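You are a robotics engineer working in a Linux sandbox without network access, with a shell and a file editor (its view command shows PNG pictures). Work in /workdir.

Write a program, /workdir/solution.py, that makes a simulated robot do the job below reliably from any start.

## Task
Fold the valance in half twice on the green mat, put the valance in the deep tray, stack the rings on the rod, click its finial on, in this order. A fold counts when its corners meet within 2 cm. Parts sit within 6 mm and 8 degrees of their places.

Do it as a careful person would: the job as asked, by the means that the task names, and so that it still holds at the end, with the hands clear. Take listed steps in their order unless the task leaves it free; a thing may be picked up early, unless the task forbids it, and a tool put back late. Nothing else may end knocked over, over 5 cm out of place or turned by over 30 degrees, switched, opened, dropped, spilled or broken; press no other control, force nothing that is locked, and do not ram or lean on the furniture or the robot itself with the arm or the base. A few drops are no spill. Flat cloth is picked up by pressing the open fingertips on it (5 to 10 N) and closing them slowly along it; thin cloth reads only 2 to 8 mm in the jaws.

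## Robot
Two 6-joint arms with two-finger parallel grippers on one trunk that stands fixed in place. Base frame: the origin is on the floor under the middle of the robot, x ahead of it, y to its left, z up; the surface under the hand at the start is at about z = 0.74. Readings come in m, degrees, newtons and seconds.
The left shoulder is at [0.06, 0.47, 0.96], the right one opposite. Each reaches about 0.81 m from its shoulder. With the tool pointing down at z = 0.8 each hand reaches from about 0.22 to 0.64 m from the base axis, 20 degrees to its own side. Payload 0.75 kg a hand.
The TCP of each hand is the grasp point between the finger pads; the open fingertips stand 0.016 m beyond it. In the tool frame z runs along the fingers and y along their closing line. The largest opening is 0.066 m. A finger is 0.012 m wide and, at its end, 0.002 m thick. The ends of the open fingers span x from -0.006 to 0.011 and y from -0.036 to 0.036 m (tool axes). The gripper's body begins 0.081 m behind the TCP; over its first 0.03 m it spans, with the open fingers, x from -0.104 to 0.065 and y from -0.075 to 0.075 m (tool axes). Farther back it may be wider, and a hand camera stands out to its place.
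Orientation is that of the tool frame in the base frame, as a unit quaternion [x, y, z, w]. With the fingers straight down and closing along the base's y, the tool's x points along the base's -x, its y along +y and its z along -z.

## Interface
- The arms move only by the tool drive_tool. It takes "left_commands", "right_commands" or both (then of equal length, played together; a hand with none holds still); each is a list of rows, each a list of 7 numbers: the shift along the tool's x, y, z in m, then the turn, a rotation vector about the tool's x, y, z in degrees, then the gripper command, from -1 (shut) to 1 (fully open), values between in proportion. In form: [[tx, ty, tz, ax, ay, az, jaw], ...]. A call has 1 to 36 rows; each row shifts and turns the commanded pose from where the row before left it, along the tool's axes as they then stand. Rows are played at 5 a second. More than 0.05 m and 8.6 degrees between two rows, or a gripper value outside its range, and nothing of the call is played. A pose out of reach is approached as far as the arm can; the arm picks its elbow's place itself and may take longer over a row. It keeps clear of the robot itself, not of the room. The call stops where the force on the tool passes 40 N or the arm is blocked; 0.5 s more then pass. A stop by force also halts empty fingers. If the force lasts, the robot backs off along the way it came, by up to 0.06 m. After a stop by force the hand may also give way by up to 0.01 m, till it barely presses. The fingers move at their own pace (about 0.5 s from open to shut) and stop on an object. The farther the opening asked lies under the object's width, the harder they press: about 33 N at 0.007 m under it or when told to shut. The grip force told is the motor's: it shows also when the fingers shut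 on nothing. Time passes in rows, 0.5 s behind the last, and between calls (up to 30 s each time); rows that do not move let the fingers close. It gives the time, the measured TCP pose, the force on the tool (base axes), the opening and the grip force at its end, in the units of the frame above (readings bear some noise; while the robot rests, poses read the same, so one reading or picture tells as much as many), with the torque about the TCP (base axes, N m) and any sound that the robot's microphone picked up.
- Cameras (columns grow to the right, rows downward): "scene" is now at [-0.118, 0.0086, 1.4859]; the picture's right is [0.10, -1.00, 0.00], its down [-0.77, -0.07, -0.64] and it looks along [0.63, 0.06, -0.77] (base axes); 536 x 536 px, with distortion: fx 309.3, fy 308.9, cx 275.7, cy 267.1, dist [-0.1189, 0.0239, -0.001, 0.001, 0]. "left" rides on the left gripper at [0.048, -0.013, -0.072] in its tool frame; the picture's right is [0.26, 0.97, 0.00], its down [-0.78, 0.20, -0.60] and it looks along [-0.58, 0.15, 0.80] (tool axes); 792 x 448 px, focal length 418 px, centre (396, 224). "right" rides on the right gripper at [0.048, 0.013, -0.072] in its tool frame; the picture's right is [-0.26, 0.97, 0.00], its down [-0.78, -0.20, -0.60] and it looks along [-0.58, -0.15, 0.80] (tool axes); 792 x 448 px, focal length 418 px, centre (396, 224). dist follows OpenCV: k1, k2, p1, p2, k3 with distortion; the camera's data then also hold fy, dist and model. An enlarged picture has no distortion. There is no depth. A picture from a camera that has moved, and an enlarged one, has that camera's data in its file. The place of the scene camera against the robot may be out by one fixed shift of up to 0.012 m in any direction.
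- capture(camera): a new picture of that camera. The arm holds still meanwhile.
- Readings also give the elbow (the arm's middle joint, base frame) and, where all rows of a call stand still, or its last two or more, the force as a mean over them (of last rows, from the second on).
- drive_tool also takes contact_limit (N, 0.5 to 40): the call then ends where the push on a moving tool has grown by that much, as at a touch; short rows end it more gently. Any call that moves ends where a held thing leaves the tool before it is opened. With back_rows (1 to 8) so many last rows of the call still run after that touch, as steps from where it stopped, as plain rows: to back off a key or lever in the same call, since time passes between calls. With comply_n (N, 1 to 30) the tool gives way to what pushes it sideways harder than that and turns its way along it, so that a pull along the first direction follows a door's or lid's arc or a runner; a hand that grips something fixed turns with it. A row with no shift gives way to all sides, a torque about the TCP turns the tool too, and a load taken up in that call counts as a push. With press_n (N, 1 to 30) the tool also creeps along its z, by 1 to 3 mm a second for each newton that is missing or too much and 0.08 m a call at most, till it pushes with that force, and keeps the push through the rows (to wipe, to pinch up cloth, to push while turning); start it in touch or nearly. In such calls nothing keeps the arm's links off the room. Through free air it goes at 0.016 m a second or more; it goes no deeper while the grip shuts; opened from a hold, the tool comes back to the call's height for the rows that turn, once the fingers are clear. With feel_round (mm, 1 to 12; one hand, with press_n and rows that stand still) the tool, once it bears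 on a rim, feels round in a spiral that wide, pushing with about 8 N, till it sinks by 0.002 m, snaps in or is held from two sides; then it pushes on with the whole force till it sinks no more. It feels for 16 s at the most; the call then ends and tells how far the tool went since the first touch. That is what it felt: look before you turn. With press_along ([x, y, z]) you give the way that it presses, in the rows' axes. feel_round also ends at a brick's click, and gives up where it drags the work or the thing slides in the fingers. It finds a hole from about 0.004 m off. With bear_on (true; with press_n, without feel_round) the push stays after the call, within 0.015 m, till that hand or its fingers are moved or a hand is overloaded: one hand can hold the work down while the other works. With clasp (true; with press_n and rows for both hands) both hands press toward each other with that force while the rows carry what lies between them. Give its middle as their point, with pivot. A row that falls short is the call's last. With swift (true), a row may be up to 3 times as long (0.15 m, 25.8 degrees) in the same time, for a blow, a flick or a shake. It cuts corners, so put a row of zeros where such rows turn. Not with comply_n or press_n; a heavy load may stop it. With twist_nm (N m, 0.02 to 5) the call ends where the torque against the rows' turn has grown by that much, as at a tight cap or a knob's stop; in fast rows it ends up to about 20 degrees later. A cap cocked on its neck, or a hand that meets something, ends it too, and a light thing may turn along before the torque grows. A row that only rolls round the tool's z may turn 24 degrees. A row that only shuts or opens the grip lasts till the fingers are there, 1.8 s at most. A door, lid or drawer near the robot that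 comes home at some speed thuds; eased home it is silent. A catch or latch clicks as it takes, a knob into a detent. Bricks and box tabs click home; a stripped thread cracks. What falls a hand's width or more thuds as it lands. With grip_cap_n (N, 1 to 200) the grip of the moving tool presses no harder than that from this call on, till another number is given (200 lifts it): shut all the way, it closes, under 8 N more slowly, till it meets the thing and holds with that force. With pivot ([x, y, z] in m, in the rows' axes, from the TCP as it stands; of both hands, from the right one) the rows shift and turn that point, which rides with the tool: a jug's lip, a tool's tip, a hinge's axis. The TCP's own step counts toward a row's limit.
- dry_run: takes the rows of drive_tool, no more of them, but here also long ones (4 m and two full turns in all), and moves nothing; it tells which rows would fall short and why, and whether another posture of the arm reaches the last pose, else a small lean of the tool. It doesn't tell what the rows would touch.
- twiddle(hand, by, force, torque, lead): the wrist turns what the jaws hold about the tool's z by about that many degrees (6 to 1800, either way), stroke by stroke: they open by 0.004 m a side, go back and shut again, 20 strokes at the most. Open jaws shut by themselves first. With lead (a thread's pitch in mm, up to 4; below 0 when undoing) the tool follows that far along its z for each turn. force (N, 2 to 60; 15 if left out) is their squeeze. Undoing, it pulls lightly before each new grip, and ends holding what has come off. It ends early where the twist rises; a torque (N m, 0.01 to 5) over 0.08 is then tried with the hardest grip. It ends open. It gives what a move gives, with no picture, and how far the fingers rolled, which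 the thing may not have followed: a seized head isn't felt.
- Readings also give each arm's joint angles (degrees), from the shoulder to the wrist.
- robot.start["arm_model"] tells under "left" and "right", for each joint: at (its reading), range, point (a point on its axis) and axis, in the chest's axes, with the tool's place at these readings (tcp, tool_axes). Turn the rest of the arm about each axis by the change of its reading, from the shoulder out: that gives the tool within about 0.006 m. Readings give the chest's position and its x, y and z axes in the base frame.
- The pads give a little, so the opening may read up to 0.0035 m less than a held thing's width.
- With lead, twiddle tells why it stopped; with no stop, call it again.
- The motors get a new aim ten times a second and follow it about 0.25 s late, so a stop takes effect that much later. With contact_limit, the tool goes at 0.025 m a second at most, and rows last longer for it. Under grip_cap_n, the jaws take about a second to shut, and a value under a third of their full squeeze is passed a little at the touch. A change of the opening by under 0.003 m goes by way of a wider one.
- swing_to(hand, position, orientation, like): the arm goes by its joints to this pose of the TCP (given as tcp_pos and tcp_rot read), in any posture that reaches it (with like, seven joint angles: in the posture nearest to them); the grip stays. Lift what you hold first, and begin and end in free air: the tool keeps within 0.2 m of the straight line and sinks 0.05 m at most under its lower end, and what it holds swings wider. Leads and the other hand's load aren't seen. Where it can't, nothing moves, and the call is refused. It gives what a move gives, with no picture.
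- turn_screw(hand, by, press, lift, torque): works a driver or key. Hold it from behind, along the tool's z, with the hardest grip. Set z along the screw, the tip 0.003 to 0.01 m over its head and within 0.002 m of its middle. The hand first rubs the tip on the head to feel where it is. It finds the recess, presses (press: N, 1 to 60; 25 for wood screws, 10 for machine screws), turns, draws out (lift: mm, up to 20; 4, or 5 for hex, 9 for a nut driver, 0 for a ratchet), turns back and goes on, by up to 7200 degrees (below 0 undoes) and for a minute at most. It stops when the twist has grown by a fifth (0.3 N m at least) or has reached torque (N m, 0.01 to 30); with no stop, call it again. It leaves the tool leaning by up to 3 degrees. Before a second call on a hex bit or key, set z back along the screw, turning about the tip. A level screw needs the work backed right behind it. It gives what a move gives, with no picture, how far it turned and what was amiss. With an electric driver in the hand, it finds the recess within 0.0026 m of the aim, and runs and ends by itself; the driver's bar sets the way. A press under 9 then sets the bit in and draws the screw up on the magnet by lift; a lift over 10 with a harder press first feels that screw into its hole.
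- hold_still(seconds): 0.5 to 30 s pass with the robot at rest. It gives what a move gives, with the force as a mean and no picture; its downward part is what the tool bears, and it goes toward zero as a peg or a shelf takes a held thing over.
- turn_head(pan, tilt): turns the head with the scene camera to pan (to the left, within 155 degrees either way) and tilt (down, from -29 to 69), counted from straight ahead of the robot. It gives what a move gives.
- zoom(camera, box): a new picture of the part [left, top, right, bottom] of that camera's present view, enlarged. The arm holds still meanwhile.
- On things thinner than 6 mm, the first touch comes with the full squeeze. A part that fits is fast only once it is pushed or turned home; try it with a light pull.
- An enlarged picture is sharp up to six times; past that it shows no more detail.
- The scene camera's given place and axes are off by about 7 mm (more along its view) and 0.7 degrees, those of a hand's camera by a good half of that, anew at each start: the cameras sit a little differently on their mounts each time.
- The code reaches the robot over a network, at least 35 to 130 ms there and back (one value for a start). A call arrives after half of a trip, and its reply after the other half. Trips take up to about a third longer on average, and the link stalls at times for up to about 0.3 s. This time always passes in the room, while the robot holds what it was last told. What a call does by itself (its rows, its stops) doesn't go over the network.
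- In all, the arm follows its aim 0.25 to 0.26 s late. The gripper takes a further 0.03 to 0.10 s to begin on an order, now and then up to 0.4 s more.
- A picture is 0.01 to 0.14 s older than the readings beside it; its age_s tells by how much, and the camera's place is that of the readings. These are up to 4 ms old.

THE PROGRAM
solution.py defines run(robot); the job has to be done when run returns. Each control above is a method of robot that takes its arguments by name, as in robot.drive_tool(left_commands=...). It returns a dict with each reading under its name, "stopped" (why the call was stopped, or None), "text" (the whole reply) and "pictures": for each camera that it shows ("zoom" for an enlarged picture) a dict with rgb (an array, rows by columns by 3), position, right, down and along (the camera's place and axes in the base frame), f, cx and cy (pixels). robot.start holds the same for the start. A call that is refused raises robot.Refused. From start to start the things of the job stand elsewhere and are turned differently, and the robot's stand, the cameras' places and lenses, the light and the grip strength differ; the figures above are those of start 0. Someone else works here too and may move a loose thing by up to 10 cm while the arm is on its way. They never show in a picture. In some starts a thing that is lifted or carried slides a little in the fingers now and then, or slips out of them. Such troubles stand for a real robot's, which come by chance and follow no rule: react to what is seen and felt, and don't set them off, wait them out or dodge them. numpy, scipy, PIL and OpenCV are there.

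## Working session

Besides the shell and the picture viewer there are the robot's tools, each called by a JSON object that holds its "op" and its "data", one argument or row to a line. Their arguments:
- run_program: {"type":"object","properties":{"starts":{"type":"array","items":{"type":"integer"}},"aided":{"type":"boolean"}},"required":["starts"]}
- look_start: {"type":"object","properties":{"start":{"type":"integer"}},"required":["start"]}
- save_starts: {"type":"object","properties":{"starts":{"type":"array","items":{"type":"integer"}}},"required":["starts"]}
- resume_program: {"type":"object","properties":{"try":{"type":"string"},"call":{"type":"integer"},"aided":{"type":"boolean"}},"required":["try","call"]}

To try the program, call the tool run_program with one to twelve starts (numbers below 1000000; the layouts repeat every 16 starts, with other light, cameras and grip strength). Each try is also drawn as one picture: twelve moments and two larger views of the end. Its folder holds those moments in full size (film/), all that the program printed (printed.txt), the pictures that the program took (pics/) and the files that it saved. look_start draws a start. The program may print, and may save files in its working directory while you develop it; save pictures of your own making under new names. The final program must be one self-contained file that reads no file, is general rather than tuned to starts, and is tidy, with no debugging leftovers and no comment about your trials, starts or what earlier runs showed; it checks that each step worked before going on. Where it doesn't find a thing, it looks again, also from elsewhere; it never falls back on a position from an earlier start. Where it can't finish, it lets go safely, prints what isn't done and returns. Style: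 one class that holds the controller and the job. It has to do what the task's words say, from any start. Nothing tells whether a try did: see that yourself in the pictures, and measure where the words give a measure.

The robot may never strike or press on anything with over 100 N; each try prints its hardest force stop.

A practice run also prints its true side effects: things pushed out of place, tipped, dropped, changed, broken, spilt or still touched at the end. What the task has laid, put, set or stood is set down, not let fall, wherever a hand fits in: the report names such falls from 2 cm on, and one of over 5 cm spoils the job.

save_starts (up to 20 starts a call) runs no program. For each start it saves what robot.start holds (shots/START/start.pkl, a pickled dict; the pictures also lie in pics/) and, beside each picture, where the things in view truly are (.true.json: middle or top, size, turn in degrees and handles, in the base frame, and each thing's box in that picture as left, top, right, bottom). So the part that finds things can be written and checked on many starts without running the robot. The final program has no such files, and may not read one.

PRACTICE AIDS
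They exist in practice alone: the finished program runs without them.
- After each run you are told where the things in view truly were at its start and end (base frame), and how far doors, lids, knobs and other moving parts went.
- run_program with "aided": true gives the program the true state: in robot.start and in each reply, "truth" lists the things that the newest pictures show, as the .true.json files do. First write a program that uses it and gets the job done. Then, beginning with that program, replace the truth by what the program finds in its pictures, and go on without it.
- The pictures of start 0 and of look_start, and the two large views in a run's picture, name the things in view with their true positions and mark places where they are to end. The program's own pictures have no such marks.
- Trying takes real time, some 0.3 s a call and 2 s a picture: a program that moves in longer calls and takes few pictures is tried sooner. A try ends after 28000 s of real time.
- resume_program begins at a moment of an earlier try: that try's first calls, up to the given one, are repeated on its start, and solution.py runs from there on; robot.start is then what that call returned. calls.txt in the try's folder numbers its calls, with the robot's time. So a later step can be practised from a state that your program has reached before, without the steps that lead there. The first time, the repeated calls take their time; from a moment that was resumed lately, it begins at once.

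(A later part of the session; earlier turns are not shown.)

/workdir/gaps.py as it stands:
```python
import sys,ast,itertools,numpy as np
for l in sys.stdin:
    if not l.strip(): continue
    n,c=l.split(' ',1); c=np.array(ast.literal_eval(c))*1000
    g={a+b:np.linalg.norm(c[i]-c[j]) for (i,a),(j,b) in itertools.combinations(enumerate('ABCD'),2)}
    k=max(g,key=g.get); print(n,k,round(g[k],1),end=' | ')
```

{"op": "run_program", "data": {
  "starts": [484,485,486,487,488,489,490,491,492,493,494,495]
}}

```text
start 484: the program ran to its end; ended at 440 s after 280 calls; force stops 0; side effects: none; picture: runs/141_start484/film.png
truly, at the start (base frame, m): valance middle [0.434, 0.012, 0.746], its own corners [[0.379, -0.011, 0.742], [0.331, -0.234, 0.745], [0.425, 0.038, 0.754], [0.553, 0.255, 0.742]], 60% lying open; green mat top [0.612, 0.019, 0.74], turned -90.0 degrees; curtain ring rod middle [0.509, 0.308, 0.785], turned -93.0 degrees; curtain ring middle [0.266, 0.476, 0.745], turned 109.0 degrees; curtain ring middle [0.514, 0.399, 0.745], turned -169.0 degrees; curtain ring middle [0.595, 0.374, 0.745], turned -69.0 degrees; curtain ring middle [0.309, 0.332, 0.75], turned -82.0 degrees; curtain ring middle [0.349, 0.44, 0.745], turned 33.0 degrees; ball finial middle [0.426, 0.484, 0.755], turned 74.0 degrees; curtain ring tray middle [0.319, 0.312, 0.744], turned -89.0 degrees
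truly, at the end (base frame, m): valance middle [0.413, -0.398, 0.749], its own corners [[0.295, -0.311, 0.746], [0.301, -0.32, 0.748], [0.298, -0.313, 0.75], [0.3, -0.323, 0.754]], 26% lying open; green mat top [0.612, 0.019, 0.74], turned -90.0 degrees; order tray top [0.413, -0.396, 0.745], turned -90.0 degrees; curtain ring rod middle [0.591, 0.281, 0.785], turned -102.0 degrees; curtain ring middle [0.592, 0.28, 0.803], turned 89.0 degrees; curtain ring middle [0.593, 0.282, 0.772], turned -178.0 degrees; curtain ring middle [0.592, 0.281, 0.761], turned -38.0 degrees; curtain ring middle [0.592, 0.282, 0.793], turned -73.0 degrees; curtain ring middle [0.592, 0.281, 0.782], turned 25.0 degrees; ball finial middle [0.591, 0.281, 0.834], turned 55.0 degrees; curtain ring tray middle [0.319, 0.312, 0.744], turned -89.0 degrees; deep tray middle [0.413, -0.396, 0.755], turned -90.0 degrees; bobbin case middle [0.35, -0.62, 0.747], turned -90.0 degrees; hem guide middle [0.275, -0.664, 0.748], turned -90.0 degrees; bobbin cover middle [0.445, -0.625, 0.758], turned -90.0 degrees; wound bobbin middle [0.35, -0.69, 0.746], turned -90.0 degrees

start 485: the program ran to its end; ended at 384 s after 259 calls; force stops 0; side effects: none; picture: runs/141_start485/film.png
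truly, at the start (base frame, m): valance middle [0.434, 0.012, 0.746], its own corners [[0.379, -0.011, 0.742], [0.331, -0.234, 0.745], [0.425, 0.038, 0.754], [0.553, 0.255, 0.742]], 60% lying open; green mat top [0.612, 0.019, 0.74], turned -90.0 degrees; order tray top [0.449, -0.379, 0.745], turned -82.0 degrees; curtain ring rod middle [0.546, 0.359, 0.785], turned -87.0 degrees; curtain ring middle [0.371, 0.455, 0.745], turned -76.0 degrees; curtain ring middle [0.284, 0.34, 0.75], turned -44.0 degrees; curtain ring middle [0.39, 0.335, 0.75], turned -100.0 degrees; curtain ring middle [0.304, 0.263, 0.75], turned -14.0 degrees; curtain ring middle [0.315, 0.565, 0.745], turned -18.0 degrees; ball finial middle [0.418, 0.263, 0.76], turned -94.0 degrees; curtain ring tray middle [0.349, 0.303, 0.744], turned -94.0 degrees; deep tray middle [0.449, -0.379, 0.755], turned -82.0 degrees
truly, at the end (base frame, m): valance middle [0.445, -0.38, 0.749], its own corners [[0.317, -0.318, 0.746], [0.324, -0.313, 0.749], [0.32, -0.306, 0.751], [0.323, -0.319, 0.755]], 26% lying open; green mat top [0.612, 0.019, 0.74], turned -90.0 degrees; order tray top [0.448, -0.381, 0.745], turned -83.0 degrees; curtain ring rod middle [0.544, 0.36, 0.785], turned -86.0 degrees; curtain ring middle [0.541, 0.36, 0.772], turned -89.0 degrees; curtain ring middle [0.542, 0.36, 0.803], turned -29.0 degrees; curtain ring middle [0.542, 0.361, 0.761], turned -81.0 degrees; curtain ring middle [0.542, 0.361, 0.793], turned 29.0 degrees; curtain ring middle [0.543, 0.361, 0.782], turned -120.0 degrees; ball finial middle [0.544, 0.36, 0.834], turned -75.0 degrees; curtain ring tray middle [0.349, 0.303, 0.744], turned -94.0 degrees; bobbin case middle [0.35, -0.62, 0.747], turned -90.0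 degrees; hem guide middle [0.275, -0.664, 0.748], turned -90.0 degrees; deep tray middle [0.448, -0.381, 0.755], turned -83.0 degrees; bobbin cover middle [0.445, -0.625, 0.758], turned -90.0 degrees; wound bobbin middle [0.35, -0.69, 0.746], turned -90.0 degrees
Perhaps not done: the corners of the valance seem to lie 2.2 cm apart.

start 486: the program ran to its end; ended at 459 s after 305 calls; force stops 0; side effects: none; picture: runs/141_start486/film.png
truly, at the start (base frame, m): valance middle [0.484, 0.111, 0.746], its own corners [[0.429, 0.089, 0.742], [0.381, -0.135, 0.745], [0.475, 0.137, 0.754], [0.603, 0.355, 0.742]], 60% lying open; green mat top [0.662, 0.119, 0.74], turned -90.0 degrees; order tray top [0.496, -0.274, 0.745], turned -95.0 degrees; curtain ring rod middle [0.617, 0.416, 0.785], turned -116.0 degrees; curtain ring middle [0.311, 0.45, 0.75], turned -90.0 degrees; curtain ring middle [0.484, 0.541, 0.745], turned -103.0 degrees; curtain ring middle [0.311, 0.38, 0.75], turned -69.0 degrees; curtain ring middle [0.364, 0.548, 0.745], turned -85.0 degrees; curtain ring middle [0.575, 0.513, 0.745], turned 91.0 degrees; ball finial middle [0.436, 0.362, 0.76], turned -115.0 degrees; curtain ring tray middle [0.38, 0.414, 0.744], turned -90.0 degrees; deep tray middle [0.496, -0.274, 0.755], turned -95.0 degrees
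truly, at the end (base frame, m): valance middle [0.498, -0.273, 0.749], its own corners [[0.389, -0.179, 0.746], [0.397, -0.177, 0.749], [0.398, -0.166, 0.749], [0.398, -0.18, 0.753]], 26% lying open; green mat top [0.662, 0.119, 0.74], turned -90.0 degrees; order tray top [0.497, -0.273, 0.745], turned -95.0 degrees; curtain ring rod middle [0.617, 0.416, 0.785], turned -116.0 degrees; curtain ring middle [0.618, 0.416, 0.803], turned -66.0 degrees; curtain ring middle [0.619, 0.417, 0.772], turned -119.0 degrees; curtain ring middle [0.618, 0.418, 0.793], turned -30.0 degrees; curtain ring middle [0.618, 0.417, 0.782], turned -104.0 degrees; curtain ring middle [0.619, 0.416, 0.761], turned 65.0 degrees; ball finial middle [0.617, 0.416, 0.834], turned -101.0 degrees; curtain ring tray middle [0.38, 0.414, 0.744], turned -90.0 degrees; hem guide middle [0.325, -0.564, 0.748], turned -90.0 degrees; bobbin case middle [0.4, -0.52, 0.747], turned -90.0 degrees; wound bobbin middle [0.4, -0.59, 0.746], turned -90.0 degrees; guide thumb nut middle [0.32, -0.655, 0.745], turned -90.0 degrees; bobbin cover middle [0.495, -0.525, 0.758], turned -90.0 degrees

start 487: the program ran to its end; ended at 441 s after 304 calls; force stops 0; side effects: none; picture: runs/141_start487/film.png
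truly, at the start (base frame, m): valance middle [0.484, 0.061, 0.746], its own corners [[0.429, 0.039, 0.742], [0.381, -0.185, 0.745], [0.475, 0.087, 0.754], [0.603, 0.305, 0.742]], 60% lying open; green mat top [0.662, 0.069, 0.74], turned -90.0 degrees; order tray top [0.481, -0.342, 0.745], turned -92.0 degrees; curtain ring rod middle [0.572, 0.378, 0.785], turned -83.0 degrees; curtain ring middle [0.331, 0.412, 0.75], turned -101.0 degrees; curtain ring middle [0.531, 0.566, 0.745], turned -132.0 degrees; curtain ring middle [0.535, 0.462, 0.745], turned -94.0 degrees; curtain ring middle [0.406, 0.329, 0.75], turned 119.0 degrees; curtain ring middle [0.435, 0.403, 0.75], turned 25.0 degrees; ball finial middle [0.68, 0.358, 0.755], turned -26.0 degrees; curtain ring tray middle [0.381, 0.369, 0.744], turned -101.0 degrees
truly, at the end (base frame, m): valance middle [0.479, -0.34, 0.749], its own corners [[0.361, -0.256, 0.746], [0.362, -0.271, 0.749], [0.359, -0.26, 0.75], [0.362, -0.27, 0.756]], 26% lying open; green mat top [0.662, 0.069, 0.74], turned -90.0 degrees; order tray top [0.477, -0.342, 0.745], turned -93.0 degrees; curtain ring rod middle [0.572, 0.378, 0.785], turned -83.0 degrees; curtain ring middle [0.572, 0.379, 0.803], turned -100.0 degrees; curtain ring middle [0.574, 0.379, 0.772], turned -152.0 degrees; curtain ring middle [0.573, 0.379, 0.761], turned -74.0 degrees; curtain ring middle [0.573, 0.378, 0.793], turned 131.0 degrees; curtain ring middle [0.573, 0.379, 0.782], turned -35.0 degrees; ball finial middle [0.572, 0.378, 0.834], turned -25.0 degrees; curtain ring tray middle [0.381, 0.369, 0.744], turned -101.0 degrees; hem guide middle [0.325, -0.614, 0.748], turned -90.0 degrees; bobbin case middle [0.4, -0.57, 0.747], turned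 -90.0 degrees; deep tray middle [0.477, -0.342, 0.755], turned -93.0 degrees; wound bobbin middle [0.4, -0.64, 0.746], turned -90.0 degrees; bobbin cover middle [0.495, -0.575, 0.758], turned -90.0 degrees

start 488: the program ran to its end; ended at 400 s after 260 calls; force stops 0; side effects: none; picture: runs/141_start488/film.png
truly, at the start (base frame, m): valance middle [0.434, 0.011, 0.746], its own corners [[0.379, -0.011, 0.742], [0.331, -0.235, 0.745], [0.425, 0.037, 0.754], [0.553, 0.255, 0.742]], 60% lying open; green mat top [0.612, 0.019, 0.74], turned -90.0 degrees; order tray top [0.408, -0.383, 0.745], turned -94.0 degrees; curtain ring rod middle [0.54, 0.323, 0.785], turned 154.0 degrees; curtain ring middle [0.257, 0.482, 0.745], turned 117.0 degrees; curtain ring middle [0.287, 0.323, 0.75], turned -134.0 degrees; curtain ring middle [0.357, 0.378, 0.75], turned -92.0 degrees; curtain ring middle [0.295, 0.394, 0.75], turned -119.0 degrees; curtain ring middle [0.587, 0.468, 0.745], turned -23.0 degrees; ball finial middle [0.404, 0.302, 0.76], turned -78.0 degrees; curtain ring tray middle [0.354, 0.343, 0.744], turned -92.0 degrees
truly, at the end (base frame, m): valance middle [0.416, -0.383, 0.748], its own corners [[0.301, -0.291, 0.746], [0.31, -0.294, 0.748], [0.31, -0.286, 0.749], [0.311, -0.299, 0.753]], 27% lying open; green mat top [0.612, 0.019, 0.74], turned -90.0 degrees; order tray top [0.41, -0.385, 0.745], turned -94.0 degrees; curtain ring rod middle [0.54, 0.323, 0.785], turned 154.0 degrees; curtain ring middle [0.538, 0.322, 0.803], turned 99.0 degrees; curtain ring middle [0.539, 0.323, 0.793], turned -122.0 degrees; curtain ring middle [0.538, 0.324, 0.772], turned -80.0 degrees; curtain ring middle [0.538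, 0.323, 0.782], turned -57.0 degrees; curtain ring middle [0.538, 0.323, 0.761], turned -40.0 degrees; ball finial middle [0.54, 0.323, 0.834], turned -66.0 degrees; curtain ring tray middle [0.354, 0.343, 0.744], turned -92.0 degrees; deep tray middle [0.41, -0.385, 0.755], turned -94.0 degrees; bobbin case middle [0.35, -0.62, 0.747], turned -90.0 degrees; hem guide middle [0.275, -0.664, 0.748], turned -90.0 degrees; bobbin cover middle [0.445, -0.625, 0.758], turned -90.0 degrees; wound bobbin middle [0.35, -0.69, 0.746], turned -90.0 degrees

start 489: the program ran to its end; ended at 398 s after 266 calls; force stops 0; side effects: none; picture: runs/141_start489/film.png
truly, at the start (base frame, m): valance middle [0.434, 0.012, 0.746], its own corners [[0.379, -0.011, 0.742], [0.331, -0.234, 0.745], [0.425, 0.038, 0.754], [0.553, 0.255, 0.742]], 60% lying open; green mat top [0.612, 0.019, 0.74], turned -90.0 degrees; order tray top [0.433, -0.38, 0.745], turned -98.0 degrees; curtain ring rod middle [0.514, 0.314, 0.785], turned -89.0 degrees; curtain ring middle [0.412, 0.452, 0.745], turned -120.0 degrees; curtain ring middle [0.328, 0.283, 0.75], turned 123.0 degrees; curtain ring middle [0.358, 0.569, 0.745], turned 171.0 degrees; curtain ring middle [0.52, 0.408, 0.745], turned -6.0 degrees; curtain ring middle [0.613, 0.26, 0.745], turned -108.0 degrees; ball finial middle [0.257, 0.308, 0.76], turned -91.0 degrees; curtain ring tray middle [0.341, 0.322, 0.744], turned -94.0 degrees
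truly, at the end (base frame, m): valance middle [0.431, -0.383, 0.748], its own corners [[0.315, -0.296, 0.746], [0.322, -0.295, 0.749], [0.325, -0.286, 0.748], [0.326, -0.296, 0.753]], 27% lying open; green mat top [0.612, 0.019, 0.74], turned -90.0 degrees; order tray top [0.434, -0.383, 0.745], turned -98.0 degrees; curtain ring rod middle [0.514, 0.314, 0.785], turned -89.0 degrees; curtain ring middle [0.512, 0.313, 0.782], turned -139.0 degrees; curtain ring middle [0.514, 0.316, 0.803], turned 154.0 degrees; curtain ring middle [0.514, 0.316, 0.793], turned 64.0 degrees; curtain ring middle [0.512, 0.314, 0.772], turned 25.0 degrees; curtain ring middle [0.513, 0.314, 0.761], turned -106.0 degrees; ball finial middle [0.514, 0.314, 0.834], turned -90.0 degrees; curtain ring tray middle [0.341, 0.322, 0.744], turned -94.0 degrees; deep tray middle [0.434, -0.383, 0.755], turned -98.0 degrees; bobbin case middle [0.35, -0.62, 0.747], turned -90.0 degrees; hem guide middle [0.275, -0.664, 0.748], turned -90.0 degrees; bobbin cover middle [0.445, -0.625, 0.758], turned -90.0 degrees; wound bobbin middle [0.35, -0.69, 0.746], turned -90.0 degrees

start 490: the program ran to its end; ended at 391 s after 250 calls; force stops 0; side effects: none; picture: runs/141_start490/film.png
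truly, at the start (base frame, m): valance middle [0.433, 0.112, 0.746], its own corners [[0.379, 0.089, 0.742], [0.331, -0.134, 0.745], [0.425, 0.138, 0.754], [0.553, 0.355, 0.742]], 60% lying open; green mat top [0.612, 0.119, 0.74], turned -90.0 degrees; order tray top [0.423, -0.28, 0.745], turned -83.0 degrees; curtain ring rod middle [0.515, 0.41, 0.785], turned -90.0 degrees; curtain ring middle [0.393, 0.452, 0.75], turned -167.0 degrees; curtain ring middle [0.272, 0.369, 0.75], turned -84.0 degrees; curtain ring middle [0.336, 0.447, 0.75], turned -84.0 degrees; curtain ring middle [0.271, 0.567, 0.745], turned 139.0 degrees; curtain ring middle [0.544, 0.495, 0.745], turned -46.0 degrees; ball finial middle [0.446, 0.615, 0.755], turned -19.0 degrees; curtain ring tray middle [0.338, 0.412, 0.744], turned -84.0 degrees; deep tray middle [0.423, -0.28, 0.755], turned -83.0 degrees
truly, at the end (base frame, m): valance middle [0.42, -0.281, 0.749], its own corners [[0.292, -0.22, 0.746], [0.297, -0.216, 0.749], [0.293, -0.21, 0.751], [0.298, -0.221, 0.752]], 26% lying open; green mat top [0.612, 0.119, 0.74], turned -90.0 degrees; order tray top [0.422, -0.283, 0.745], turned -84.0 degrees; curtain ring rod middle [0.515, 0.41, 0.785], turned -90.0 degrees; curtain ring middle [0.514, 0.409, 0.772], turned -174.0 degrees; curtain ring middle [0.515, 0.409, 0.793], turned -74.0 degrees; curtain ring middle [0.514, 0.409, 0.782], turned -71.0 degrees; curtain ring middle [0.515, 0.409, 0.803], turned 112.0 degrees; curtain ring middle [0.514, 0.409, 0.761], turned 17.0 degrees; ball finial middle [0.515, 0.41, 0.834], turned -45.0 degrees; curtain ring tray middle [0.338, 0.412, 0.744], turned -84.0 degrees; hem guide middle [0.275, -0.564, 0.748], turned -90.0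 degrees; bobbin case middle [0.35, -0.52, 0.747], turned -90.0 degrees; wound bobbin middle [0.35, -0.59, 0.746], turned -90.0 degrees; bobbin cover middle [0.445, -0.525, 0.758], turned -90.0 degrees; guide thumb nut middle [0.27, -0.655, 0.745], turned -90.0 degrees

start 491: the program ran to its end; ended at 450 s after 316 calls; force stops 0; side effects: none; picture: runs/141_start491/film.png
truly, at the start (base frame, m): valance middle [0.434, 0.011, 0.746], its own corners [[0.379, -0.011, 0.742], [0.331, -0.235, 0.745], [0.425, 0.037, 0.754], [0.553, 0.255, 0.742]], 60% lying open; green mat top [0.612, 0.019, 0.74], turned -90.0 degrees; order tray top [0.428, -0.372, 0.745], turned -94.0 degrees; curtain ring rod middle [0.569, 0.324, 0.785], turned 2.0 degrees; curtain ring middle [0.308, 0.503, 0.745], turned 86.0 degrees; curtain ring middle [0.259, 0.285, 0.75], turned -83.0 degrees; curtain ring middle [0.252, 0.367, 0.75], turned 97.0 degrees; curtain ring middle [0.482, 0.349, 0.745], turned 53.0 degrees; curtain ring middle [0.546, 0.498, 0.745], turned -42.0 degrees; ball finial middle [0.325, 0.295, 0.76], turned -115.0 degrees; curtain ring tray middle [0.324, 0.329, 0.744], turned -83.0 degrees; deep tray middle [0.428, -0.372, 0.755], turned -94.0 degrees
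truly, at the end (base frame, m): valance middle [0.44, -0.361, 0.75], its own corners [[0.337, -0.261, 0.746], [0.343, -0.256, 0.748], [0.343, -0.253, 0.749], [0.323, -0.293, 0.752]], 27% lying open; green mat top [0.612, 0.019, 0.74], turned -90.0 degrees; order tray top [0.432, -0.374, 0.745], turned -94.0 degrees; curtain ring rod middle [0.569, 0.324, 0.785], turned 2.0 degrees; curtain ring middle [0.57, 0.323, 0.782], turned 61.0 degrees; curtain ring middle [0.57, 0.325, 0.793], turned -87.0 degrees; curtain ring middle [0.57, 0.324, 0.803], turned 113.0 degrees; curtain ring middle [0.569, 0.323, 0.772], turned 57.0 degrees; curtain ring middle [0.57, 0.324, 0.761], turned -57.0 degrees; ball finial middle [0.569, 0.324, 0.834], turned -101.0 degrees; curtain ring tray middle [0.324, 0.329, 0.744], turned -83.0 degrees; deep tray middle [0.432, -0.374, 0.755], turned -94.0 degrees; bobbin case middle [0.35, -0.62, 0.747], turned -90.0 degrees; hem guide middle [0.275, -0.664, 0.748], turned -90.0 degrees; bobbin cover middle [0.445, -0.625, 0.758], turned -90.0 degrees; wound bobbin middle [0.35, -0.69, 0.746], turned -90.0 degrees

start 492: the program ran to its end; ended at 452 s after 315 calls; force stops 0; side effects: none; picture: runs/141_start492/film.png
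truly, at the start (base frame, m): valance middle [0.434, 0.011, 0.746], its own corners [[0.379, -0.011, 0.742], [0.331, -0.235, 0.745], [0.425, 0.037, 0.754], [0.553, 0.255, 0.742]], 60% lying open; green mat top [0.612, 0.019, 0.74], turned -90.0 degrees; order tray top [0.443, -0.374, 0.745], turned -93.0 degrees; curtain ring rod middle [0.564, 0.403, 0.785], turned -23.0 degrees; curtain ring middle [0.34, 0.377, 0.75], turned -72.0 degrees; curtain ring middle [0.371, 0.544, 0.745], turned -168.0 degrees; curtain ring middle [0.493, 0.271, 0.745], turned -88.0 degrees; curtain ring middle [0.276, 0.366, 0.75], turned 33.0 degrees; curtain ring middle [0.32, 0.465, 0.745], turned 135.0 degrees; ball finial middle [0.408, 0.304, 0.76], turned -81.0 degrees; curtain ring tray middle [0.331, 0.327, 0.744], turned -81.0 degrees
truly, at the end (base frame, m): valance middle [0.449, -0.376, 0.749], its own corners [[0.339, -0.285, 0.746], [0.346, -0.285, 0.749], [0.341, -0.279, 0.751], [0.344, -0.291, 0.756]], 26% lying open; green mat top [0.612, 0.019, 0.74], turned -90.0 degrees; order tray top [0.444, -0.377, 0.745], turned -92.0 degrees; curtain ring rod middle [0.561, 0.404, 0.785], turned -23.0 degrees; curtain ring middle [0.562, 0.402, 0.782], turned -63.0 degrees; curtain ring middle [0.562, 0.402, 0.772], turned -177.0 degrees; curtain ring middle [0.562, 0.403, 0.761], turned -66.0 degrees; curtain ring middle [0.561, 0.403, 0.803], turned 85.0 degrees; curtain ring middle [0.56, 0.403, 0.793], turned 129.0 degrees; ball finial middle [0.561, 0.404, 0.834], turned -60.0 degrees; curtain ring tray middle [0.331, 0.328, 0.744], turned -81.0 degrees; deep tray middle [0.444, -0.377, 0.755], turned -92.0 degrees; bobbin case middle [0.35, -0.62, 0.747], turned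 -90.0 degrees; hem guide middle [0.275, -0.664, 0.748], turned -90.0 degrees; bobbin cover middle [0.445, -0.625, 0.758], turned -90.0 degrees; wound bobbin middle [0.35, -0.69, 0.746], turned -90.0 degrees
Perhaps not done: the corners of the valance seem to lie 2.2 cm apart.

start 493: the program ran to its end; ended at 533 s after 368 calls; force stops 0; side effects: none; picture: runs/141_start493/film.png
truly, at the start (base frame, m): valance middle [0.434, 0.111, 0.746], its own corners [[0.379, 0.089, 0.742], [0.331, -0.135, 0.745], [0.425, 0.137, 0.754], [0.553, 0.355, 0.742]], 60% lying open; green mat top [0.612, 0.119, 0.74], turned -90.0 degrees; order tray top [0.385, -0.279, 0.745], turned -94.0 degrees; curtain ring rod middle [0.517, 0.483, 0.785], turned -1.0 degrees; curtain ring middle [0.392, 0.601, 0.745], turned 141.0 degrees; curtain ring middle [0.273, 0.375, 0.75], turned -85.0 degrees; curtain ring middle [0.422, 0.373, 0.75], turned 163.0 degrees; curtain ring middle [0.622, 0.487, 0.745], turned -118.0 degrees; curtain ring middle [0.531, 0.391, 0.745], turned -131.0 degrees; ball finial middle [0.282, 0.552, 0.755], turned -98.0 degrees; curtain ring tray middle [0.34, 0.415, 0.744], turned -85.0 degrees; deep tray middle [0.385, -0.279, 0.755], turned -94.0 degrees
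truly, at the end (base frame, m): valance middle [0.384, -0.281, 0.748], its own corners [[0.267, -0.195, 0.746], [0.27, -0.198, 0.75], [0.271, -0.191, 0.752], [0.274, -0.205, 0.753]], 26% lying open; green mat top [0.612, 0.119, 0.74], turned -90.0 degrees; order tray top [0.385, -0.283, 0.745], turned -94.0 degrees; curtain ring rod middle [0.517, 0.483, 0.785], turned -1.0 degrees; curtain ring middle [0.517, 0.485, 0.793], turned 122.0 degrees; curtain ring middle [0.517, 0.485, 0.803], turned -64.0 degrees; curtain ring middle [0.517, 0.485, 0.782], turned 175.0 degrees; curtain ring middle [0.519, 0.483, 0.761], turned -112.0 degrees; curtain ring middle [0.517, 0.483, 0.772], turned -114.0 degrees; ball finial middle [0.517, 0.483, 0.834], turned -117.0 degrees; curtain ring tray middle [0.34, 0.415, 0.744], turned -85.0 degrees; hem guide middle [0.275, -0.564, 0.748], turned -90.0 degrees; bobbin case middle [0.35, -0.52, 0.747], turned -90.0 degrees; wound bobbin middle [0.35, -0.59, 0.746], turned -90.0 degrees; deep tray middle [0.385, -0.283, 0.755], turned -94.0 degrees; bobbin cover middle [0.445, -0.525, 0.758], turned -90.0 degrees

start 494: the program ran to its end; ended at 483 s after 324 calls; force stops 0; side effects: none; picture: runs/141_start494/film.png
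truly, at the start (base frame, m): valance middle [0.434, 0.011, 0.746], its own corners [[0.379, -0.011, 0.742], [0.331, -0.235, 0.745], [0.425, 0.037, 0.754], [0.553, 0.255, 0.742]], 60% lying open; green mat top [0.612, 0.019, 0.74], turned -90.0 degrees; order tray top [0.446, -0.391, 0.745], turned -81.0 degrees; curtain ring rod middle [0.626, 0.327, 0.785], turned -22.0 degrees; curtain ring middle [0.261, 0.346, 0.75], turned -89.0 degrees; curtain ring middle [0.406, 0.343, 0.75], turned 44.0 degrees; curtain ring middle [0.512, 0.278, 0.745], turned -179.0 degrees; curtain ring middle [0.495, 0.364, 0.745], turned 14.0 degrees; curtain ring middle [0.397, 0.484, 0.745], turned -44.0 degrees; ball finial middle [0.253, 0.275, 0.76], turned 163.0 degrees; curtain ring tray middle [0.331, 0.313, 0.744], turned -89.0 degrees; deep tray middle [0.446, -0.391, 0.755], turned -81.0 degrees
truly, at the end (base frame, m): valance middle [0.452, -0.404, 0.749], its own corners [[0.325, -0.333, 0.746], [0.329, -0.341, 0.749], [0.326, -0.333, 0.749], [0.329, -0.345, 0.755]], 26% lying open; green mat top [0.612, 0.019, 0.74], turned -90.0 degrees; order tray top [0.449, -0.396, 0.745], turned -82.0 degrees; curtain ring rod middle [0.626, 0.327, 0.785], turned -22.0 degrees; curtain ring middle [0.627, 0.327, 0.803], turned -132.0 degrees; curtain ring middle [0.627, 0.328, 0.782], turned 52.0 degrees; curtain ring middle [0.627, 0.327, 0.761], turned -178.0 degrees; curtain ring middle [0.627, 0.328, 0.772], turned 10.0 degrees; curtain ring middle [0.627, 0.328, 0.793], turned -57.0 degrees; ball finial middle [0.626, 0.327, 0.834], turned 151.0 degrees; curtain ring tray middle [0.331, 0.313, 0.744], turned -89.0 degrees; bobbin case middle [0.35, -0.62, 0.747], turned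 -90.0 degrees; hem guide middle [0.275, -0.664, 0.748], turned -90.0 degrees; deep tray middle [0.449, -0.396, 0.755], turned -82.0 degrees; bobbin cover middle [0.445, -0.625, 0.758], turned -90.0 degrees; wound bobbin middle [0.35, -0.69, 0.746], turned -90.0 degrees

start 495: the program ran to its end; ended at 391 s after 264 calls; force stops 0; side effects: none; picture: runs/141_start495/film.png
truly, at the start (base frame, m): valance middle [0.415, 0.013, 0.746], its own corners [[0.36, -0.01, 0.742], [0.313, -0.233, 0.745], [0.407, 0.04, 0.755], [0.532, 0.258, 0.742]], 60% lying open; green mat top [0.612, 0.019, 0.74], turned -90.0 degrees; order tray top [0.387, -0.39, 0.745], turned -88.0 degrees; curtain ring rod middle [0.521, 0.306, 0.785], turned -87.0 degrees; curtain ring middle [0.317, 0.298, 0.75], turned -21.0 degrees; curtain ring middle [0.247, 0.295, 0.75], turned -88.0 degrees; curtain ring middle [0.382, 0.31, 0.75], turned -12.0 degrees; curtain ring middle [0.48, 0.386, 0.745], turned -173.0 degrees; curtain ring middle [0.613, 0.345, 0.745], turned 119.0 degrees; ball finial middle [0.379, 0.487, 0.755], turned -105.0 degrees; curtain ring tray middle [0.315, 0.333, 0.744], turned -88.0 degrees
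truly, at the end (base frame, m): valance middle [0.395, -0.393, 0.748], its own corners [[0.273, -0.313, 0.746], [0.282, -0.311, 0.749], [0.284, -0.301, 0.75], [0.284, -0.313, 0.753]], 26% lying open; green mat top [0.612, 0.019, 0.74], turned -90.0 degrees; order tray top [0.388, -0.394, 0.745], turned -88.0 degrees; curtain ring rod middle [0.521, 0.306, 0.785], turned -87.0 degrees; curtain ring middle [0.522, 0.306, 0.793], turned -10.0 degrees; curtain ring middle [0.522, 0.305, 0.803], turned -97.0 degrees; curtain ring middle [0.521, 0.306, 0.782], turned -2.0 degrees; curtain ring middle [0.522, 0.307, 0.772], turned -161.0 degrees; curtain ring middle [0.521, 0.307, 0.761], turned 98.0 degrees; ball finial middle [0.521, 0.306, 0.834], turned -124.0 degrees; curtain ring tray middle [0.315, 0.333, 0.744], turned -88.0 degrees; deep tray middle [0.388, -0.394, 0.755], turned -88.0 degrees; bobbin case middle [0.35, -0.62, 0.747], turned -90.0 degrees; hem guide middle [0.275, -0.664, 0.748], turned -90.0 degrees; bobbin cover middle [0.445, -0.625, 0.758], turned -90.0 degrees; wound bobbin middle [0.35, -0.69, 0.746], turned -90.0 degrees
```

```bash
cd /workdir; python3 gaps.py <<'E'
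484 [[0.295, -0.311, 0.746], [0.301, -0.32, 0.748], [0.298, -0.313, 0.75], [0.3, -0.323, 0.754]]
485 [[0.317, -0.318, 0.746], [0.324, -0.313, 0.749], [0.32, -0.306, 0.751], [0.323, -0.319, 0.755]]
486 [[0.389, -0.179, 0.746], [0.397, -0.177, 0.749], [0.398, -0.166, 0.749], [0.398, -0.18, 0.753]]
487 [[0.361, -0.256, 0.746], [0.362, -0.271, 0.749], [0.359, -0.26, 0.75], [0.362, -0.27, 0.756]]
488 [[0.301, -0.291, 0.746], [0.31, -0.294, 0.748], [0.31, -0.286, 0.749], [0.311, -0.299, 0.753]]
489 [[0.315, -0.296, 0.746], [0.322, -0.295, 0.749], [0.325, -0.286, 0.748], [0.326, -0.296, 0.753]]
490 [[0.292, -0.22, 0.746], [0.297, -0.216, 0.749], [0.293, -0.21, 0.751], [0.298, -0.221, 0.752]]
491 [[0.337, -0.261, 0.746], [0.343, -0.256, 0.748], [0.343, -0.253, 0.749], [0.323, -0.293, 0.752]]
492 [[0.339, -0.285, 0.746], [0.346, -0.285, 0.749], [0.341, -0.279, 0.751], [0.344, -0.291, 0.756]]
493 [[0.267, -0.195, 0.746], [0.27, -0.198, 0.75], [0.271, -0.191, 0.752], [0.274, -0.205, 0.753]]
494 [[0.325, -0.333, 0.746], [0.329, -0.341, 0.749], [0.326, -0.333, 0.749], [0.329, -0.345, 0.755]]
495 [[0.273, -0.313, 0.746], [0.282, -0.311, 0.749], [0.284, -0.301, 0.75], [0.284, -0.313, 0.753]]
E
echo; ls runs/141_start491/pics | tr '\n' ' ' | cut -c1-2500; grep -n -v drive_tool runs/141_start491/calls.txt | sed -n 1,80p | cut -c1-60 | tr '\n' ';'
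```

```text
484 AD 15.3 | 485 CD 13.9 | 486 AC 16.1 | 487 AD 17.2 | 488 AD 14.6 | 489 AC 14.3 | 490 CD 12.1 | 491 CD 44.8 | 492 CD 13.3 | 493 CD 14.4 | 494 AD 15.5 | 495 AC 16.8 | 
000_left.json 000_left.png 000_right.json 000_right.png 000_scene.json 000_scene.png 004_left.json 004_left.png 005_right.json 005_right.png 008_left.json 008_left.png 009_right.json 009_right.png 011_left.json 011_left.png 012_right.json 012_right.png 015_left.json 015_left.png 016_right.json 016_right.png 018_left.json 018_left.png 019_right.json 019_right.png 022_zoom.json 022_zoom.png 023_zoom.json 023_zoom.png 024_zoom.json 024_zoom.png 025_zoom.json 025_zoom.png 026_zoom.json 026_zoom.png 048_zoom.json 048_zoom.png 065_zoom.json 065_zoom.png 066_zoom.json 066_zoom.png 079_zoom.json 079_zoom.png 092_zoom.json 092_zoom.png 109_zoom.json 109_zoom.png 110_zoom.json 110_zoom.png 118_zoom.json 118_zoom.png 126_zoom.json 126_zoom.png 134_zoom.json 134_zoom.png 142_zoom.json 142_zoom.png 143_zoom.json 143_zoom.png 144_zoom.json 144_zoom.png 154_zoom.json 154_zoom.png 170_zoom.json 170_zoom.png 171_zoom.json 171_zoom.png 179_zoom.json 179_zoom.png 187_zoom.json 187_zoom.png 195_zoom.json 195_zoom.png 196_zoom.json 196_zoom.png 205_zoom.json 205_zoom.png 207_zoom.json 207_zoom.png 208_zoom.json 208_zoom.png 211_left.json 211_left.png 220_left.json 220_left.png 230_zoom.json 230_zoom.png 231_zoom.json 231_zoom.png 234_left.json 234_left.png 241_left.json 241_left.png 251_zoom.json 251_zoom.png 252_zoom.json 252_zoom.png 255_left.json 255_left.png 263_left.json 263_left.png 272_zoom.json 272_zoom.png 273_zoom.json 273_zoom.png 276_left.json 276_left.png 285_left.json 285_left.png 295_zoom.json 295_zoom.png 296_zoom.json 296_zoom.png 299_left.json 299_left.png 304_zoom.json 304_zoom.png 305_zoom.json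 305_zoom.png 308_left.json 308_left.png 316_left.json 316_left.png 325_zoom.json 325_zoom.png 326_zoom.json 326_zoom.png 328_left.json 328_left.png 330_zoom.json 330_zoom.png 331_zoom.json 331_zoom.png 335_left.json 335_left.png 343_left.json 343_left.png 359_zoom.json 359_zoom.png 
1:1 0.8 s swing_to;2:2 1.6 s swing_to;4:4 3.7 s capture;5:5 3.9 s capture;7:7 6.1 s capture;8:8 6.4 s capture;10:10 8.8 s capture;11:11 9.1 s capture;13:13 11.4 s capture;14:14 11.6 s capture;16:16 14.4 s capture;17:17 14.6 s capture;19:19 16.9 s zoom;20:20 17.0 s zoom;21:21 17.3 s zoom;22:22 19.0 s zoom;23:23 19.1 s zoom;31:31 32.5 s swing_to;32:32 33.4 s swing_to;40:40 53.0 s zoom;53:53 80.2 s zoom;54:54 80.4 s zoom;64:64 96.5 s zoom;74:74 112.3 s zoom;87:87 144.3 s zoom;88:88 144.6 s zoom;95:95 154.4 s zoom;102:102 164.1 s zoom;109:109 173.7 s zoom;116:116 183.0 s zoom;117:117 183.2 s zoom;118:118 183.4 s zoom;126:126 199.9 s zoom;134:134 217.1 s swing_to;135:135 218.0 s swing_to;140:140 230.9 s zoom;141:141 231.0 s zoom;148:148 241.3 s zoom;155:155 251.6 s zoom;162:162 262.3 s zoom;163:163 262.4 s zoom;171:171 278.6 s zoom;173:173 281.3 s zoom;174:174 282.2 s zoom;175:175 282.8 s dry_run;177:177 285.1 s capture;185:185 295.0 s capture;194:194 307.6 s zoom;195:195 308.4 s zoom;196:196 309.0 s dry_run;198:198 311.1 s capture;205:205 319.4 s capture;214:214 331.3 s zoom;215:215 332.1 s zoom;216:216 332.6 s dry_run;218:218 334.3 s capture;225:225 343.8 s capture;234:234 355.8 s zoom;235:235 356.7 s zoom;236:236 357.2 s dry_run;238:238 359.1 s capture;246:246 369.6 s capture;255:255 380.7 s zoom;256:256 381.6 s zoom;257:257 382.2 s dry_run;259:259 384.0 s capture;264:264 391.7 s zoom;265:265 392.7 s zoom;266:266 393.2 s dry_run;268:268 394.9 s capture;275:275 403.7 s capture;284:284 414.7 s zoom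;285:285 415.6 s zoom;287:287 418.5 s capture;289:289 421.0 s zoom;290:290 421.9 s zoom;291:291 422.5 s dry_run;293:293 424.4 s capture;301:301 433.7 s capture;316:316 450.4 s zoom;
```

```bash
cd /workdir; cat > mz.py <<'E'
import cv2,sys,numpy as np
run=sys.argv[1]; S=int(sys.argv[2]); n=max(1,1600//S)
ims=[]
for k in sys.argv[3:]:
    im=cv2.resize(cv2.imread(f'runs/{run}/pics/{int(k):03d}_zoom.png'),(S,S),interpolation=cv2.INTER_AREA); cv2.putText(im,k,(5,20),0,0.7,(255,255,255),2); ims.append(im)
while len(ims)%n: ims.append(np.zeros_like(ims[0]))
cv2.imwrite('v/t.png',np.vstack([np.hstack(ims[i:i+n]) for i in range(0,len(ims),n)]))
E
python3 mz.py 141_start491 400 66 92 110 118 126 134 142 171 179 187 195 205
```

```text
(no output)
```

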